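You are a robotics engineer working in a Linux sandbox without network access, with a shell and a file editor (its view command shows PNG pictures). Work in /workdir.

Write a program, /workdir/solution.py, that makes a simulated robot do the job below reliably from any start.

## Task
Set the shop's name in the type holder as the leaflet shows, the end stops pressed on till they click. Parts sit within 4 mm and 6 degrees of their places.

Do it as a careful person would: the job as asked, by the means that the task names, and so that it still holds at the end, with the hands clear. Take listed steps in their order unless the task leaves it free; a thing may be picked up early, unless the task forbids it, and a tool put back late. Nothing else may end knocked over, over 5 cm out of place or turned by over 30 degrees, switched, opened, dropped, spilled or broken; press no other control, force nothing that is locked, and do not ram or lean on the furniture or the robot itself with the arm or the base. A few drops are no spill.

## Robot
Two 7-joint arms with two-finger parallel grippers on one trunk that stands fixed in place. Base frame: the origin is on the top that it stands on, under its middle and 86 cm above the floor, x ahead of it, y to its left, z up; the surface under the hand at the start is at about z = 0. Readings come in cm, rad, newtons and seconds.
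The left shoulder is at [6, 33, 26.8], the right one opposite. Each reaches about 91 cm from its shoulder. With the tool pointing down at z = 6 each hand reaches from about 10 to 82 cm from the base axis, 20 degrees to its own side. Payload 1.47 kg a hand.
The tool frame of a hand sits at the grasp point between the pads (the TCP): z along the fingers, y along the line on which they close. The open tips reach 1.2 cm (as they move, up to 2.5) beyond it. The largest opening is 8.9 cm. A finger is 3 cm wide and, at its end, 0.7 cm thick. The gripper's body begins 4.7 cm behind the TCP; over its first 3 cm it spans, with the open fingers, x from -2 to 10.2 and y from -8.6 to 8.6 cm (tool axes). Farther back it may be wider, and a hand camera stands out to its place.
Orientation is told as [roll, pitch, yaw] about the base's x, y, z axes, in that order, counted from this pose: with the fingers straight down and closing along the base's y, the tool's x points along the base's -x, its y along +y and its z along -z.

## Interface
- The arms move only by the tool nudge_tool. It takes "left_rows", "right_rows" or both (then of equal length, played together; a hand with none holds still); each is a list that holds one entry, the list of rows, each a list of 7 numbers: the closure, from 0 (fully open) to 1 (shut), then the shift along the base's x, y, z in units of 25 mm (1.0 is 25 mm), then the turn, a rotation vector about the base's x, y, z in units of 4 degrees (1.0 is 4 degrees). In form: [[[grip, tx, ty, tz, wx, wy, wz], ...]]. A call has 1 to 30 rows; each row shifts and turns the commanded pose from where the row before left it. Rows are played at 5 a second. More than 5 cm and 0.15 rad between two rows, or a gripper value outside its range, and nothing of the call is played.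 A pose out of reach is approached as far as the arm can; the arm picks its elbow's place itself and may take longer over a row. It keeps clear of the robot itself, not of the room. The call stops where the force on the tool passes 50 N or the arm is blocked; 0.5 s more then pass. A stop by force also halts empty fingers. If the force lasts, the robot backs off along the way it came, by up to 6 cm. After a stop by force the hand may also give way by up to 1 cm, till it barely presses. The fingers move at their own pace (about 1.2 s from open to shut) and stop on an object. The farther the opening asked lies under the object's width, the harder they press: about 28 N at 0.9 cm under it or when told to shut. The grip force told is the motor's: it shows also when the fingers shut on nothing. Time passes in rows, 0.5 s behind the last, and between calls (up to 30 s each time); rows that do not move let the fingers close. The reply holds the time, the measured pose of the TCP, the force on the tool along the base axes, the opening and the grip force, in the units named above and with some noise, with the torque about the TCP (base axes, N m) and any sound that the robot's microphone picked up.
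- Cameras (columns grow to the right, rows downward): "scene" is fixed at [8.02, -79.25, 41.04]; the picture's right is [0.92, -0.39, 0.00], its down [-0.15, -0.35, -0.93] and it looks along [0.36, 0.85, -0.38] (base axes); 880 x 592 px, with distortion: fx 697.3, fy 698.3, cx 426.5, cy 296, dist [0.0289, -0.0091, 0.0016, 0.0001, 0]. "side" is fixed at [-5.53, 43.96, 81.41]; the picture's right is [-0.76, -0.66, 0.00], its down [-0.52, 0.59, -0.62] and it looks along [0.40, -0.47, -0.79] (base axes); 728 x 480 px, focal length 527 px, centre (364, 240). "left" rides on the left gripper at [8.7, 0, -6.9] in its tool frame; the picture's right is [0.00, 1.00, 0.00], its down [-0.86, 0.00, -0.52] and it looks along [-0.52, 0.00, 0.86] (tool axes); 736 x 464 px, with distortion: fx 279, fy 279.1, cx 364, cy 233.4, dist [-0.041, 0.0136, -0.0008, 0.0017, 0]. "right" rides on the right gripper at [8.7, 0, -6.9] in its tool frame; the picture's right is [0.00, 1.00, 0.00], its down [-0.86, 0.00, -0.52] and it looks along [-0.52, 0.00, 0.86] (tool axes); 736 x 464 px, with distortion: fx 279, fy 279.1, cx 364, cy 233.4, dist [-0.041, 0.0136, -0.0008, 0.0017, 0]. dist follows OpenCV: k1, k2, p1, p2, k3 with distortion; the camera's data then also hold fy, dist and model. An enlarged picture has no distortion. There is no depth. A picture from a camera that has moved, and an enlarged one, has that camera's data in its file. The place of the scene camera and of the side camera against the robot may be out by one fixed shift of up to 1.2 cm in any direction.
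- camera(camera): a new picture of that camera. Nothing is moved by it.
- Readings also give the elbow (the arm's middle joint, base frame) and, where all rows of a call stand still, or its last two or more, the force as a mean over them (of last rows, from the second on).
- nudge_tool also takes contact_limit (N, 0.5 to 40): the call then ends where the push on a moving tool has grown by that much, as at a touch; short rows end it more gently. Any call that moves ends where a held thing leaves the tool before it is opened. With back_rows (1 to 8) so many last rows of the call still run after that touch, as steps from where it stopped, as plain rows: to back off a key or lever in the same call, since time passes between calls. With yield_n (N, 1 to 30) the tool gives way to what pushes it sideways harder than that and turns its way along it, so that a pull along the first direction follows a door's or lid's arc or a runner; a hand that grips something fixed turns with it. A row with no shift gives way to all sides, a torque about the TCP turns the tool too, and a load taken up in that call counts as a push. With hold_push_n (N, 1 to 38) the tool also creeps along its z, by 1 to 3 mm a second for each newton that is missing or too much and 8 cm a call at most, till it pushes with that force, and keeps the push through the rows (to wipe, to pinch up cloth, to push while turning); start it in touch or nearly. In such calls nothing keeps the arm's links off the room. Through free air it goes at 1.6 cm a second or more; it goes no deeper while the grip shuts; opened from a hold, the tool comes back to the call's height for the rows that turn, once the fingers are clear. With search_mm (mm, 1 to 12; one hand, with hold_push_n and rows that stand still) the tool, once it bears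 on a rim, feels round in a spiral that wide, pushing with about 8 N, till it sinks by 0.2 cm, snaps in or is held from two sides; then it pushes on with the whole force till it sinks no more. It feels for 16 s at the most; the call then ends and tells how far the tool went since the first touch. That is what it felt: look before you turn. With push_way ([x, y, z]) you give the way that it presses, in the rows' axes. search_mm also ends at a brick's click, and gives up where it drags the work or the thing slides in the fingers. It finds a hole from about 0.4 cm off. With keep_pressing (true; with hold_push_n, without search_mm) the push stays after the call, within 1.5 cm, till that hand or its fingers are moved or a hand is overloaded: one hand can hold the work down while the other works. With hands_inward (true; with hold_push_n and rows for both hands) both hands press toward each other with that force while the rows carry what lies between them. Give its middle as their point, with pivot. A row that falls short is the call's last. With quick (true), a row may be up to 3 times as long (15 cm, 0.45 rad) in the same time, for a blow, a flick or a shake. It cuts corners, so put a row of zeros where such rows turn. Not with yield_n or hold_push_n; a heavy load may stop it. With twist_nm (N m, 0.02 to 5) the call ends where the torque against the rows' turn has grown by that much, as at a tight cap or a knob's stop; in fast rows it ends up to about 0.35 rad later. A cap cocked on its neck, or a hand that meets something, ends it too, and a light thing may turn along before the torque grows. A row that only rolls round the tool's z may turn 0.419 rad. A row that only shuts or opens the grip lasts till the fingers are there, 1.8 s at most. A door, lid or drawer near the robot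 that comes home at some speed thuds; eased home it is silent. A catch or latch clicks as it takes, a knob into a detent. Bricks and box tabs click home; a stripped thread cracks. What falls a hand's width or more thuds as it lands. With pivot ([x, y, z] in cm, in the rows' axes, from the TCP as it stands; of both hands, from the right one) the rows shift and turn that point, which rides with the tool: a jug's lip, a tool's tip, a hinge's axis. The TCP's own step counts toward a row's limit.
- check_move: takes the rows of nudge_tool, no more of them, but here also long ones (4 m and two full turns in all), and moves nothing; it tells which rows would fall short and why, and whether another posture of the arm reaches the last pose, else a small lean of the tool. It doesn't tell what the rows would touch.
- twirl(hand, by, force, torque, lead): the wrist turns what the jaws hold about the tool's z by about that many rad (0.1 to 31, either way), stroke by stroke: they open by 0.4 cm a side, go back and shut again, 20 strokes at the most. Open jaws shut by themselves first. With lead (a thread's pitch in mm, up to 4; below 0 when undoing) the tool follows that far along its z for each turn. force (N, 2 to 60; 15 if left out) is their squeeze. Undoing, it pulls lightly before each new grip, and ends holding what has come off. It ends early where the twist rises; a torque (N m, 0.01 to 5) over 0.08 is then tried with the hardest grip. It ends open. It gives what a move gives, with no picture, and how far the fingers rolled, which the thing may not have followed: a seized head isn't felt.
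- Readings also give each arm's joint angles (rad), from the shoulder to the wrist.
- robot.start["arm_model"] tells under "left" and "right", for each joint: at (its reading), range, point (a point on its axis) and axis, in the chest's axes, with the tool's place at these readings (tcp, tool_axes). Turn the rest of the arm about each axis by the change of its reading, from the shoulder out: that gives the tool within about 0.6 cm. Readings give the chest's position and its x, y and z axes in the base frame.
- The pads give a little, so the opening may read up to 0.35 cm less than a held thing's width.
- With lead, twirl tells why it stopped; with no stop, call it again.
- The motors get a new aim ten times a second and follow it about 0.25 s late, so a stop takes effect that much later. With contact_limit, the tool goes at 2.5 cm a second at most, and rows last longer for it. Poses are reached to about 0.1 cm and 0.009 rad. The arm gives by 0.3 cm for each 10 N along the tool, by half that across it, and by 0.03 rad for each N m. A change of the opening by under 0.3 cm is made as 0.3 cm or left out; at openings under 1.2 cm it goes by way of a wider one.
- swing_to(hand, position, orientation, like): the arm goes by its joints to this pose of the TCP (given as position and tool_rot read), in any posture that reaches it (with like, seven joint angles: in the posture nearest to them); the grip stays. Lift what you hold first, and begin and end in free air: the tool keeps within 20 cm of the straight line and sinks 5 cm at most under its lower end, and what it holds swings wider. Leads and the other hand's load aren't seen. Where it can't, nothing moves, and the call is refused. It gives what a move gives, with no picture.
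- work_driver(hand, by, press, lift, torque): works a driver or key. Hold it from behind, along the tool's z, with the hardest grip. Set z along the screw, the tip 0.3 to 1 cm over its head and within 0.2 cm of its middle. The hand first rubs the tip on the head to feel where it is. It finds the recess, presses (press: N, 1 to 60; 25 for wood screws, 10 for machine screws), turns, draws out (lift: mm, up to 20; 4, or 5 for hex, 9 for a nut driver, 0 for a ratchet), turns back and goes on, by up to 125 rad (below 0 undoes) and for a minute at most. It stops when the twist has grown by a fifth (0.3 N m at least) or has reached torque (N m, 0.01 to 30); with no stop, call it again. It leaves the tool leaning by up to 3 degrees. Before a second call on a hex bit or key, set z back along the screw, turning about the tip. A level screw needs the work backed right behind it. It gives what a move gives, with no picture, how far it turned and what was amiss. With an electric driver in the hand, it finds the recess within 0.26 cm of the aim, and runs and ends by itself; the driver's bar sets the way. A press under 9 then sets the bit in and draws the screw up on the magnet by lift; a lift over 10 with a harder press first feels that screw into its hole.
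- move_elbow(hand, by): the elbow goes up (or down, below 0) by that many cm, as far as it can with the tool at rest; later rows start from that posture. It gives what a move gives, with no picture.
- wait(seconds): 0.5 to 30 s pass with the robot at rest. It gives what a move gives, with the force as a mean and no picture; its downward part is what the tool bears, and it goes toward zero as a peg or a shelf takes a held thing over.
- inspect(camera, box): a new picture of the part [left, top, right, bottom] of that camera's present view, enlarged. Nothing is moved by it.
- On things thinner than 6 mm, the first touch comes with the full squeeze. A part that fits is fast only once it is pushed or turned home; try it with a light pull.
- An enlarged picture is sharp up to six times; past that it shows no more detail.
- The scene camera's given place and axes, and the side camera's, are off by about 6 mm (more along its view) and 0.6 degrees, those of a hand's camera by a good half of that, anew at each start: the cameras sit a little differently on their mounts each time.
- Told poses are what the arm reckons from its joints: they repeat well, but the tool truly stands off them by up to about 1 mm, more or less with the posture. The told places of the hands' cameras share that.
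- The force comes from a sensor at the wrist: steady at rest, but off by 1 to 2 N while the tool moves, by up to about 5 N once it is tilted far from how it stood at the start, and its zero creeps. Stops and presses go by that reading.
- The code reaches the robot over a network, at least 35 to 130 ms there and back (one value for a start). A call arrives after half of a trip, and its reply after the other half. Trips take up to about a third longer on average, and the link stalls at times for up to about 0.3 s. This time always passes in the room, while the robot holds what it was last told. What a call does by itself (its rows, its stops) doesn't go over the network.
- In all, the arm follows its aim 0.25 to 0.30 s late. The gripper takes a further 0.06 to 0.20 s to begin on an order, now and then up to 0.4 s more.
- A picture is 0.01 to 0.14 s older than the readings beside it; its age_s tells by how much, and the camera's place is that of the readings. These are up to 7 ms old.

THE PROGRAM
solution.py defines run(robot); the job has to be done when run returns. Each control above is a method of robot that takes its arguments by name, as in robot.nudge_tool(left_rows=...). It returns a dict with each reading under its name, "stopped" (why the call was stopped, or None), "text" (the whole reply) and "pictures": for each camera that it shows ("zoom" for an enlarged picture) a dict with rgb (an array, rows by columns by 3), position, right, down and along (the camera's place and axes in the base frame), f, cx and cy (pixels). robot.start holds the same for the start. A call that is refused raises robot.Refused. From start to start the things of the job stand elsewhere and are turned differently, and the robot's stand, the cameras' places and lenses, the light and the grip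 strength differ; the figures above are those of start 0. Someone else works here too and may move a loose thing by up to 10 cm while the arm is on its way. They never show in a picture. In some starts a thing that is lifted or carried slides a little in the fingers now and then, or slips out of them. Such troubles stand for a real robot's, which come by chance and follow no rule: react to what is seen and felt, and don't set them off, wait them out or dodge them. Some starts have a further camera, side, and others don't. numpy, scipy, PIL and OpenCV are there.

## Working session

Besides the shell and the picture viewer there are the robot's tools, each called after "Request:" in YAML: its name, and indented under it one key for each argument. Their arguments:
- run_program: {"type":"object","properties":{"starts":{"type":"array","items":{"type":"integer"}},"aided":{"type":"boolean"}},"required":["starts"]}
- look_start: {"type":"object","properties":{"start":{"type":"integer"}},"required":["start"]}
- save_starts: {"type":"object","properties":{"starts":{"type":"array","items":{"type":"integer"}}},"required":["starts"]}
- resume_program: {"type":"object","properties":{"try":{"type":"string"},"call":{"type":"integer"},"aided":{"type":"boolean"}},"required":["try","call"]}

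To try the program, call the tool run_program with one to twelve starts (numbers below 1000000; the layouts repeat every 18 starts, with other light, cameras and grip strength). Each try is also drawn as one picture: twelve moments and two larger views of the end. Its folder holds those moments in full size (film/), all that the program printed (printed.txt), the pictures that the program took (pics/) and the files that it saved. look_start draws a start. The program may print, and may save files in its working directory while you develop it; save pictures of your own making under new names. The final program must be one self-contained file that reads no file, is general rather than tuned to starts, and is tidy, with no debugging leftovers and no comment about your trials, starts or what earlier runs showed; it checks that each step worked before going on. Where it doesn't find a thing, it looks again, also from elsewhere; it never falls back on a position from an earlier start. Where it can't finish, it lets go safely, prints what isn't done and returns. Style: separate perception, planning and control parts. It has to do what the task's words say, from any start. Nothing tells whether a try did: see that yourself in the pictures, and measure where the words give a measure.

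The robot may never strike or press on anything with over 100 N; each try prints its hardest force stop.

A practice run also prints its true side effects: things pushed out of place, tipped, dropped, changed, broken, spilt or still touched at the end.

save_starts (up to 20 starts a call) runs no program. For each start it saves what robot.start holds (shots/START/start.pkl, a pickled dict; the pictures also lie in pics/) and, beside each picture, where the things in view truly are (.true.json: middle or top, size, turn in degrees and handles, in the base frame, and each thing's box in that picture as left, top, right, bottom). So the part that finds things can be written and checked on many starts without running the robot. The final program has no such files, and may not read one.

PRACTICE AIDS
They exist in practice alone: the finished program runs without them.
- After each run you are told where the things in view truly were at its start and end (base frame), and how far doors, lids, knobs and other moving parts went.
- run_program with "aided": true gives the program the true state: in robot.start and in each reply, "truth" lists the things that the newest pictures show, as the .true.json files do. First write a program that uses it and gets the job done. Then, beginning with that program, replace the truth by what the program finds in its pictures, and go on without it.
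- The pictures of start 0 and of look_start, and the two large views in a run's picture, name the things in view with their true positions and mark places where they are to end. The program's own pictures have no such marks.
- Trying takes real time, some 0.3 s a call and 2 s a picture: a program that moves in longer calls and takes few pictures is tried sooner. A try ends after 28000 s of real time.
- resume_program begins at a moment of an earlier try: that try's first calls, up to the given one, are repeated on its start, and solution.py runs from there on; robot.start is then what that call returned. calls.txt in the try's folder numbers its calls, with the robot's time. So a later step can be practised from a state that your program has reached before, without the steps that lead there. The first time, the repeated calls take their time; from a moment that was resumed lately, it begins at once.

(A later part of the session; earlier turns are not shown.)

View /workdir/v/end_032.png

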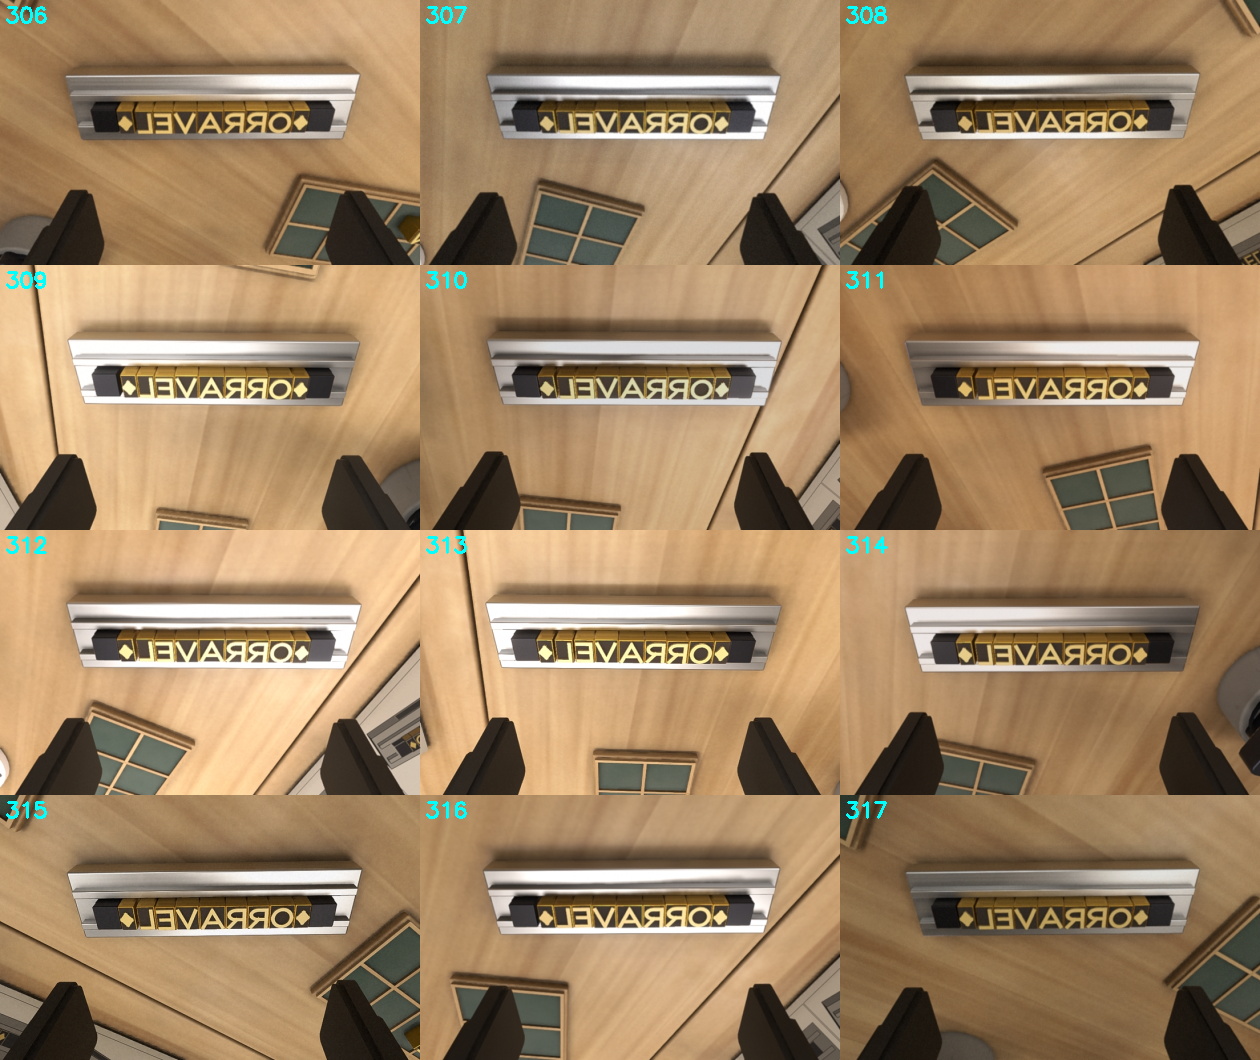

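Request:
run_program:
  starts: [318,319,320,321,322,323]

```text
start 318: the program ran to its end; ended at 939 s after 466 calls; force stops 0; side effects: none; picture: runs/033_start318/film.png
truly, at the start (base frame, cm): type holder middle [23.5, -13.6, 1.7], turned -3.0 degrees; diamond type middle [26.8, 25.8, 2.2], turned -83.0 degrees; letter l type middle [26.6, -40.2, 2.2], turned -6.0 degrees; letter e type middle [28.9, 11.2, 2.2], turned 110.0 degrees; letter v type middle [18.5, 13.8, 0.9], turned 62.0 degrees; letter a type middle [25.8, -34.9, 2.2], turned -161.0 degrees; letter r type middle [23.1, 4.0, 1.2], turned 115.0 degrees; letter r type middle [20.0, -24.3, 2.2], turned 89.0 degrees; letter o type middle [17.3, 17.2, 1.1], turned -42.0 degrees; diamond type middle [17.6, -48.0, 1.2], turned 0.0 degrees; end stop middle [33.6, 26.4, 1.0], turned -69.0 degrees; end stop middle [25.5, -24.7, 2.1], turned -134.0 degrees; leaflet middle [59.3, -13.1, 13.3], turned -97.0 degrees; letter n type middle [29.8, -33.6, 2.2], turned -71.0 degrees; type board middle [26.3, -31.9, 0.7], turned -71.0 degrees; type tray middle [25.8, 17.7, 0.7], turned -75.0 degrees
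truly, at the end (base frame, cm): type holder middle [23.5, -13.6, 1.7], turned -3.0 degrees; diamond type middle [16.7, -13.3, 3.4], turned 179.0 degrees; letter l type middle [18.2, -13.3, 3.4], turned -2.0 degrees; letter e type middle [19.7, -13.4, 3.4], turned -3.0 degrees; letter v type middle [21.4, -13.5, 3.4], turned -3.0 degrees; letter a type middle [23.3, -13.6, 3.4], turned -3.0 degrees; letter r type middle [25.2, -13.7, 3.4], turned -3.0 degrees; letter r type middle [26.9, -13.8, 3.4], turned -3.0 degrees; letter o type middle [28.7, -13.8, 3.4], turned -3.0 degrees; diamond type middle [30.3, -13.9, 3.4], turned 177.0 degrees; end stop middle [32.0, -14.0, 3.2], turned 176.0 degrees; end stop middle [15.0, -13.2, 3.2], turned -3.0 degrees; letter n type middle [29.8, -33.6, 2.2], turned -71.0 degrees; type board middle [26.3, -31.9, 0.7], turned -71.0 degrees; letter t type middle [27.8, 21.0, 2.2], turned -75.0 degrees; type tray middle [25.8, 17.7, 0.7], turned -75.0 degrees
Setback: the O isn't where it was seen.
Setback: the diamond has slid too far in the fingers.
The name is set and both end stops have clicked.

start 319: the program ran to its end; ended at 1031 s after 516 calls; force stops 0; side effects: none; picture: runs/033_start319/film.png
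truly, at the start (base frame, cm): type holder middle [35.0, -5.6, 1.7], turned 106.0 degrees; diamond type middle [33.2, 7.8, 0.6], turned 91.0 degrees; letter l type middle [32.2, -40.8, 2.4], turned 102.0 degrees; letter e type middle [29.2, 13.3, 2.4], turned 117.0 degrees; letter v type middle [25.6, 14.2, 2.3], turned -76.0 degrees; letter a type middle [37.2, -23.9, 1.1], turned -91.0 degrees; letter r type middle [21.5, 23.4, 0.9], turned -39.0 degrees; letter r type middle [28.7, -43.0, 2.3], turned 145.0 degrees; letter o type middle [38.2, 29.9, 1.1], turned 105.0 degrees; diamond type middle [34.6, -28.9, 2.4], turned 95.0 degrees; end stop middle [37.4, 15.2, 1.0], turned 1.0 degrees; end stop middle [30.0, -27.0, 2.2], turned 53.0 degrees; letter t type middle [32.8, 23.9, 2.2], turned -90.0 degrees; type tray middle [30.0, 21.2, 0.7], turned -90.0 degrees; leaflet middle [62.7, -15.8, 13.3], turned -90.0 degrees; letter n type middle [34.4, -36.2, 2.2], turned -75.0 degrees
truly, at the end (base frame, cm): type holder middle [35.0, -5.6, 1.7], turned 106.0 degrees; diamond type middle [36.9, -12.1, 3.4], turned -74.0 degrees; letter l type middle [36.5, -10.7, 3.4], turned 105.0 degrees; letter e type middle [36.1, -9.2, 3.4], turned 106.0 degrees; letter v type middle [35.6, -7.6, 3.4], turned 106.0 degrees; letter a type middle [35.0, -5.7, 3.4], turned 106.0 degrees; letter r type middle [34.5, -3.9, 3.4], turned 106.0 degrees; letter r type middle [34.1, -2.3, 3.4], turned 106.0 degrees; letter o type middle [33.5, -0.5, 3.4], turned 106.0 degrees; diamond type middle [33.1, 1.0, 3.4], turned -74.0 degrees; end stop middle [32.6, 2.6, 3.2], turned -74.0 degrees; end stop middle [37.4, -13.7, 3.2], turned 106.0 degrees; letter n type middle [34.4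, -36.2, 2.2], turned -75.0 degrees; type board middle [31.0, -34.3, 0.7], turned -75.0 degrees; letter t type middle [32.8, 23.9, 2.2], turned -90.0 degrees; type tray middle [30.0, 21.2, 0.7], turned -90.0 degrees
The name is set and both end stops have clicked.

start 320: the program ran to its end; ended at 967 s after 493 calls; force stops 0; side effects: none; picture: runs/033_start320/film.png
truly, at the start (base frame, cm): type holder middle [30.6, 2.8, 1.7], turned -150.0 degrees; diamond type middle [26.9, 27.6, 1.8], turned -90.0 degrees; letter l type middle [28.9, -25.2, 2.2], turned 92.0 degrees; letter e type middle [38.5, 29.6, 0.8], turned 139.0 degrees; letter v type middle [33.2, 18.0, 2.2], turned -10.0 degrees; letter a type middle [31.7, -20.2, 2.3], turned 38.0 degrees; letter r type middle [23.6, 12.4, 0.9], turned -129.0 degrees; letter r type middle [28.4, -34.2, 1.2], turned -22.0 degrees; letter o type middle [31.8, 40.5, 1.0], turned -106.0 degrees; diamond type middle [24.0, -33.4, 2.2], turned -83.0 degrees; end stop middle [33.5, 23.6, 2.0], turned -117.0 degrees; end stop middle [23.9, -22.2, 2.0], turned 22.0 degrees; letter t type middle [32.8, 28.9, 2.2], turned -90.0 degrees; type tray middle [30.0, 26.2, 0.7], turned -90.0 degrees; leaflet middle [63.6, 0.5, 13.3], turned -84.0 degrees; letter n type middle [26.0, -29.1, 2.2], turned -115.0 degrees
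truly, at the end (base frame, cm): type holder middle [30.6, 2.8, 1.7], turned -150.0 degrees; diamond type middle [36.3, 6.1, 3.4], turned -150.0 degrees; letter l type middle [35.2, 5.4, 3.4], turned -150.0 degrees; letter e type middle [33.9, 4.7, 3.4], turned -150.0 degrees; letter v type middle [32.4, 3.8, 3.4], turned -150.0 degrees; letter a type middle [30.7, 2.9, 3.4], turned -150.0 degrees; letter r type middle [29.1, 2.0, 3.4], turned -150.0 degrees; letter r type middle [27.6, 1.1, 3.4], turned -150.0 degrees; letter o type middle [26.0, 0.2, 3.4], turned 30.0 degrees; diamond type middle [24.7, -0.6, 3.4], turned 30.0 degrees; end stop middle [23.3, -1.4, 3.2], turned -150.0 degrees; end stop middle [37.9, 7.1, 3.2], turned 30.0 degrees; letter t type middle [32.8, 28.9, 2.2], turned -90.0 degrees; letter n type middle [26.0, -29.1, 2.2], turned -115.0 degrees; type tray middle [30.0, 26.2, 0.7], turned -90.0 degrees; type board middle [24.6, -25.5, 0.7], turned -115.0 degrees
Setback: the O slipped out on the way.
The name is set and both end stops have clicked.

start 321: the program ran to its end; ended at 914 s after 477 calls; force stops 0; side effects: none; picture: runs/033_start321/film.png
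truly, at the start (base frame, cm): type holder middle [21.8, 0.7, 1.7], turned 118.0 degrees; diamond type middle [27.4, 19.5, 2.2], turned 123.0 degrees; letter l type middle [20.3, -16.0, 1.2], turned 0.0 degrees; letter e type middle [21.0, 24.1, 2.2], turned -174.0 degrees; letter v type middle [27.2, 24.3, 2.2], turned 46.0 degrees; letter a type middle [26.0, -36.2, 2.4], turned 100.0 degrees; letter r type middle [32.2, 17.7, 1.2], turned 165.0 degrees; letter r type middle [18.2, -32.4, 1.5], turned 108.0 degrees; letter o type middle [33.5, 29.8, 1.0], turned 180.0 degrees; diamond type middle [31.0, -38.3, 2.4], turned -157.0 degrees; end stop middle [17.4, 20.3, 1.4], turned -124.0 degrees; end stop middle [26.0, -25.5, 2.2], turned 45.0 degrees; letter t type middle [27.8, 28.9, 2.2], turned -90.0 degrees; type tray middle [25.0, 26.2, 0.7], turned -90.0 degrees; leaflet middle [57.3, -0.9, 13.3], turned -97.0 degrees; letter n type middle [28.8, -31.6, 2.2], turned -96.0 degrees
truly, at the end (base frame, cm): type holder middle [21.8, 0.7, 1.7], turned 118.0 degrees; diamond type middle [24.9, -5.1, 3.4], turned 118.0 degrees; letter l type middle [24.3, -3.9, 3.4], turned 118.0 degrees; letter e type middle [23.6, -2.6, 3.4], turned 118.0 degrees; letter v type middle [22.8, -1.1, 3.4], turned 118.0 degrees; letter a type middle [21.8, 0.6, 3.4], turned 118.0 degrees; letter r type middle [20.2, 3.7, 3.4], turned 118.0 degrees; letter r type middle [21.0, 2.2, 3.4], turned 118.0 degrees; letter o type middle [19.3, 5.3, 3.4], turned 118.0 degrees; diamond type middle [18.5, 6.7, 3.4], turned 118.0 degrees; end stop middle [17.8, 8.2, 3.2], turned 118.0 degrees; end stop middle [25.8, -6.8, 3.2], turned 119.0 degrees; letter n type middle [28.8, -31.6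, 2.2], turned -96.0 degrees; letter t type middle [27.8, 28.9, 2.2], turned -90.0 degrees; type board middle [26.2, -28.7, 0.7], turned -96.0 degrees; type tray middle [25.0, 26.2, 0.7], turned -90.0 degrees
Setback: the fingers didn't get round the end stop.
Setback: the end stop stands a quarter turn from how it looked.
The name is set and both end stops have clicked.

start 322: the program ran to its end; ended at 926 s after 496 calls; force stops 0; side effects: none; picture: runs/033_start322/film.png
truly, at the start (base frame, cm): type holder middle [34.2, -1.1, 1.7], turned 100.0 degrees; diamond type middle [23.8, 38.6, 1.2], turned -53.0 degrees; letter l type middle [23.5, -17.9, 0.7], turned -34.0 degrees; letter e type middle [36.8, 27.7, 1.2], turned -2.0 degrees; letter v type middle [32.3, 34.2, 2.2], turned -6.0 degrees; letter a type middle [36.9, -35.7, 2.4], turned 167.0 degrees; letter r type middle [22.4, 13.7, 0.9], turned -18.0 degrees; letter r type middle [33.4, -18.4, 2.2], turned 37.0 degrees; letter o type middle [30.7, 17.5, 2.2], turned 76.0 degrees; diamond type middle [23.3, -29.0, 0.6], turned -168.0 degrees; end stop middle [21.7, 24.7, 1.0], turned 177.0 degrees; end stop middle [28.1, -33.1, 2.0], turned 68.0 degrees; letter t type middle [32.7, 29.0, 2.2], turned -94.0 degrees; type tray middle [29.8, 26.5, 0.7], turned -94.0 degrees; letter n type middle [34.2, -28.9, 2.2], turned -91.0 degrees; type board middle [31.5, -26.2, 0.7], turned -91.0 degrees
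truly, at the end (base frame, cm): type holder middle [34.2, -1.1, 1.7], turned 100.0 degrees; diamond type middle [32.9, 5.7, 3.4], turned 101.0 degrees; letter l type middle [35.2, -6.3, 3.4], turned 101.0 degrees; letter e type middle [34.9, -4.8, 3.4], turned 101.0 degrees; letter v type middle [34.6, -3.1, 3.4], turned 101.0 degrees; letter a type middle [34.2, -1.2, 3.4], turned 101.0 degrees; letter r type middle [33.8, 0.6, 3.4], turned 101.0 degrees; letter r type middle [33.5, 2.3, 3.4], turned 101.0 degrees; letter o type middle [33.3, 4.1, 3.4], turned 101.0 degrees; diamond type middle [35.4, -7.6, 3.4], turned -80.0 degrees; end stop middle [35.7, -9.4, 3.2], turned -80.0 degrees; end stop middle [32.7, 7.3, 3.2], turned 101.0 degrees; letter t type middle [32.7, 29.0, 2.2], turned -94.0 degrees; letter n type middle [34.2, -28.9, 2.2], turned -91.0 degrees; type tray middle [29.8, 26.5, 0.7], turned -94.0 degrees; type board middle [31.5, -26.2, 0.7], turned -91.0 degrees
The name is set and both end stops have clicked.

start 323: the program ran to its end; ended at 885 s after 454 calls; force stops 0; side effects: none; picture: runs/033_start323/film.png
truly, at the start (base frame, cm): type holder middle [31.0, 0.0, 1.7], turned -90.0 degrees; diamond type middle [37.5, 36.7, 1.2], turned 8.0 degrees; letter l type middle [22.3, -39.5, 0.7], turned -56.0 degrees; letter e type middle [33.4, 34.5, 2.2], turned -85.0 degrees; letter v type middle [22.5, 23.6, 0.9], turned -158.0 degrees; letter a type middle [38.1, -27.2, 1.0], turned -157.0 degrees; letter r type middle [36.4, 23.1, 2.4], turned 152.0 degrees; letter r type middle [25.6, -17.2, 2.2], turned 8.0 degrees; letter o type middle [28.8, 34.9, 2.2], turned -172.0 degrees; diamond type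 middle [21.7, -28.9, 1.2], turned 74.0 degrees; end stop middle [23.1, 34.7, 1.4], turned 106.0 degrees; end stop middle [30.3, -18.6, 2.0], turned 1.0 degrees; letter t type middle [33.9, 29.2, 2.2], turned -85.0 degrees; type tray middle [31.3, 26.2, 0.7], turned -85.0 degrees; leaflet middle [64.6, -6.4, 13.3], turned -82.0 degrees; letter n type middle [32.0, -28.9, 2.2], turned -89.0 degrees
truly, at the end (base frame, cm): type holder middle [31.0, 0.0, 1.7], turned -90.0 degrees; diamond type middle [31.0, -6.8, 3.4], turned 90.0 degrees; letter l type middle [31.0, 5.3, 3.4], turned -90.0 degrees; letter e type middle [31.0, 3.8, 3.4], turned -90.0 degrees; letter v type middle [31.0, 2.1, 3.4], turned -90.0 degrees; letter a type middle [31.0, 0.2, 3.4], turned -90.0 degrees; letter r type middle [30.9, -1.7, 3.4], turned -90.0 degrees; letter r type middle [30.9, -3.4, 3.4], turned -90.0 degrees; letter o type middle [31.0, -5.2, 3.4], turned -90.0 degrees; diamond type middle [30.9, 6.7, 3.4], turned 90.0 degrees; end stop middle [30.9, 8.5, 3.2], turned -90.0 degrees; end stop middle [31.0, -8.5, 3.2], turned 90.0 degrees; letter t type middle [33.9, 29.2, 2.2], turned -85.0 degrees; letter n type middle [32.0, -28.9, 2.2], turned -89.0 degrees; type tray middle [31.3, 26.2, 0.7], turned -85.0 degrees; type board middle [29.2, -26.2, 0.7], turned -89.0 degrees
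The name is set and both end stops have clicked.
```

```bash
cd /workdir && cat > exp/end033.txt <<'EOF'
{318:"23.5 -13.6 -3|16.7 -13.3 179|18.2 -13.3 -2|19.7 -13.4 -3|21.4 -13.5 -3|23.3 -13.6 -3|25.2 -13.7 -3|26.9 -13.8 -3|28.7 -13.8 -3|30.3 -13.9 177|32.0 -14.0 176|15.0 -13.2 -3",
319:"35.0 -5.6 106|36.9 -12.1 -74|36.5 -10.7 105|36.1 -9.2 106|35.6 -7.6 106|35.0 -5.7 106|34.5 -3.9 106|34.1 -2.3 106|33.5 -0.5 106|33.1 1.0 -74|32.6 2.6 -74|37.4 -13.7 106",
320:"30.6 2.8 -150|36.3 6.1 -150|35.2 5.4 -150|33.9 4.7 -150|32.4 3.8 -150|30.7 2.9 -150|29.1 2.0 -150|27.6 1.1 -150|26.0 0.2 30|24.7 -0.6 30|23.3 -1.4 -150|37.9 7.1 30",
321:"21.8 0.7 118|24.9 -5.1 118|24.3 -3.9 118|23.6 -2.6 118|22.8 -1.1 118|21.8 0.6 118|20.2 3.7 118|21.0 2.2 118|19.3 5.3 118|18.5 6.7 118|17.8 8.2 118|25.8 -6.8 119",
322:"34.2 -1.1 100|32.9 5.7 101|35.2 -6.3 101|34.9 -4.8 101|34.6 -3.1 101|34.2 -1.2 101|33.8 0.6 101|33.5 2.3 101|33.3 4.1 101|35.4 -7.6 -80|35.7 -9.4 -80|32.7 7.3 101",
323:"31.0 0.0 -90|31.0 -6.8 90|31.0 5.3 -90|31.0 3.8 -90|31.0 2.1 -90|31.0 0.2 -90|30.9 -1.7 -90|30.9 -3.4 -90|31.0 -5.2 -90|30.9 6.7 90|30.9 8.5 -90|31.0 -8.5 90"}
EOF
python3 exp/t_final2.py 033 exp/end033.txt; cmp solution.py v/solution_032.py && echo same; cat runs/03[23]_start*/printed.txt | grep Setback | sort | uniq -c
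```

```text
318 edORRAVELde worst 1.2 mm 2 deg
319 edORRAVELde worst 1.8 mm 1 deg
320 edORRAVELde worst 1.5 mm 0 deg
321 edORRAVELde worst 1.9 mm 1 deg
322 edORRAVELde worst 2.1 mm 1 deg
323 edORRAVELde worst 1.3 mm 0 deg
same
      2 Setback: no way was found to take the V.
      1 Setback: the O isn't where it was seen.
      1 Setback: the O slipped out on the way.
      1 Setback: the R slipped out on the way.
      1 Setback: the R slipped out.
      1 Setback: the diamond doesn't show in its place.
      1 Setback: the diamond has slid too far in the fingers.
      1 Setback: the diamond slipped out on the way.
      1 Setback: the diamond slipped out.
      1 Setback: the end stop slipped out on the way.
      2 Setback: the end stop stands a quarter turn from how it looked.
      1 Setback: the fingers didn't get round the end stop.
```

View /workdir/v/end_033.png

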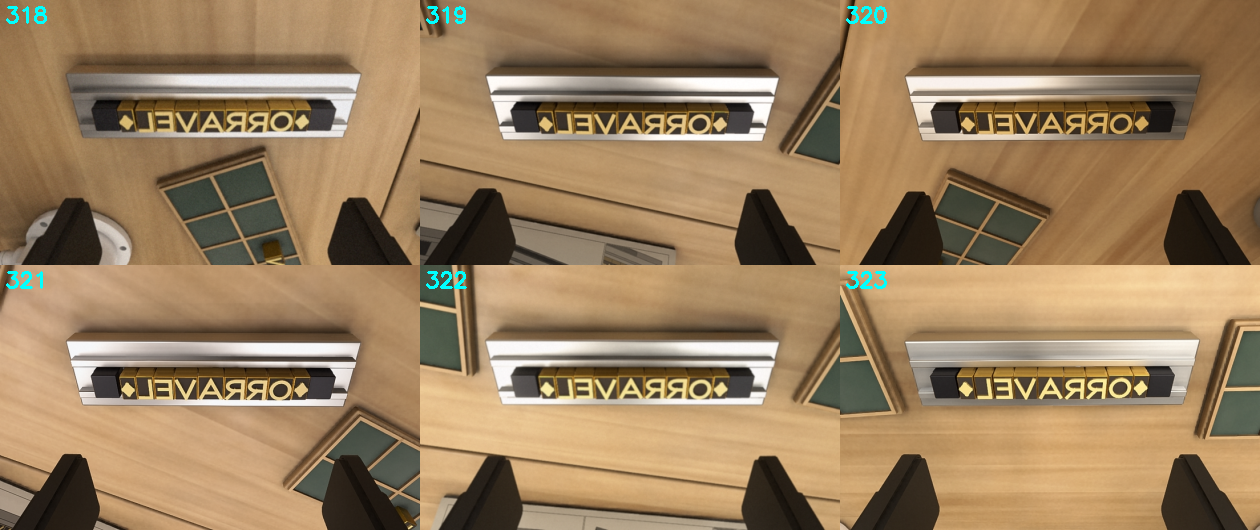

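View /workdir/runs/033_start323/film.png

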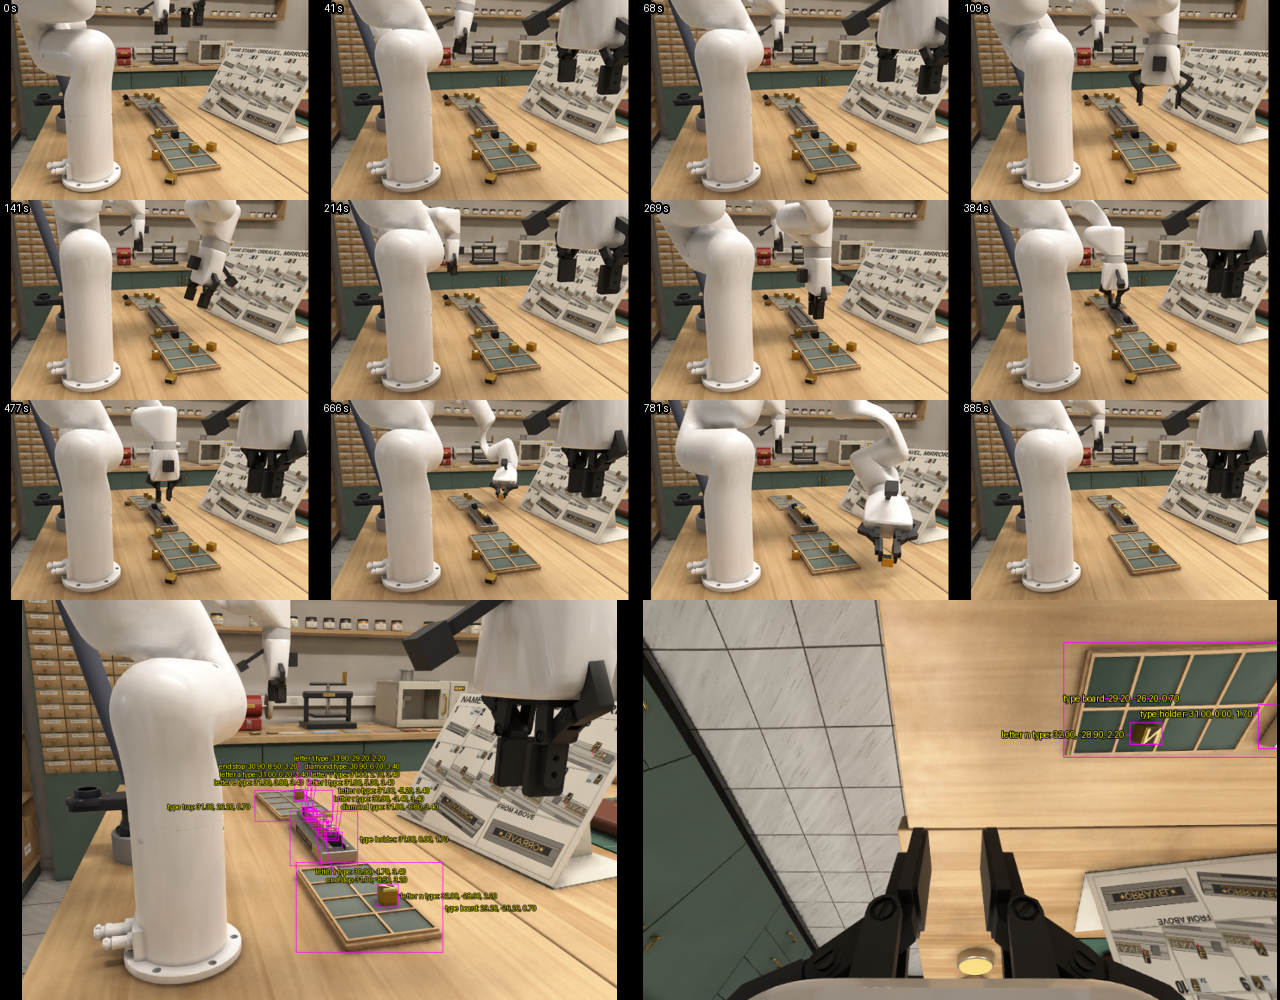

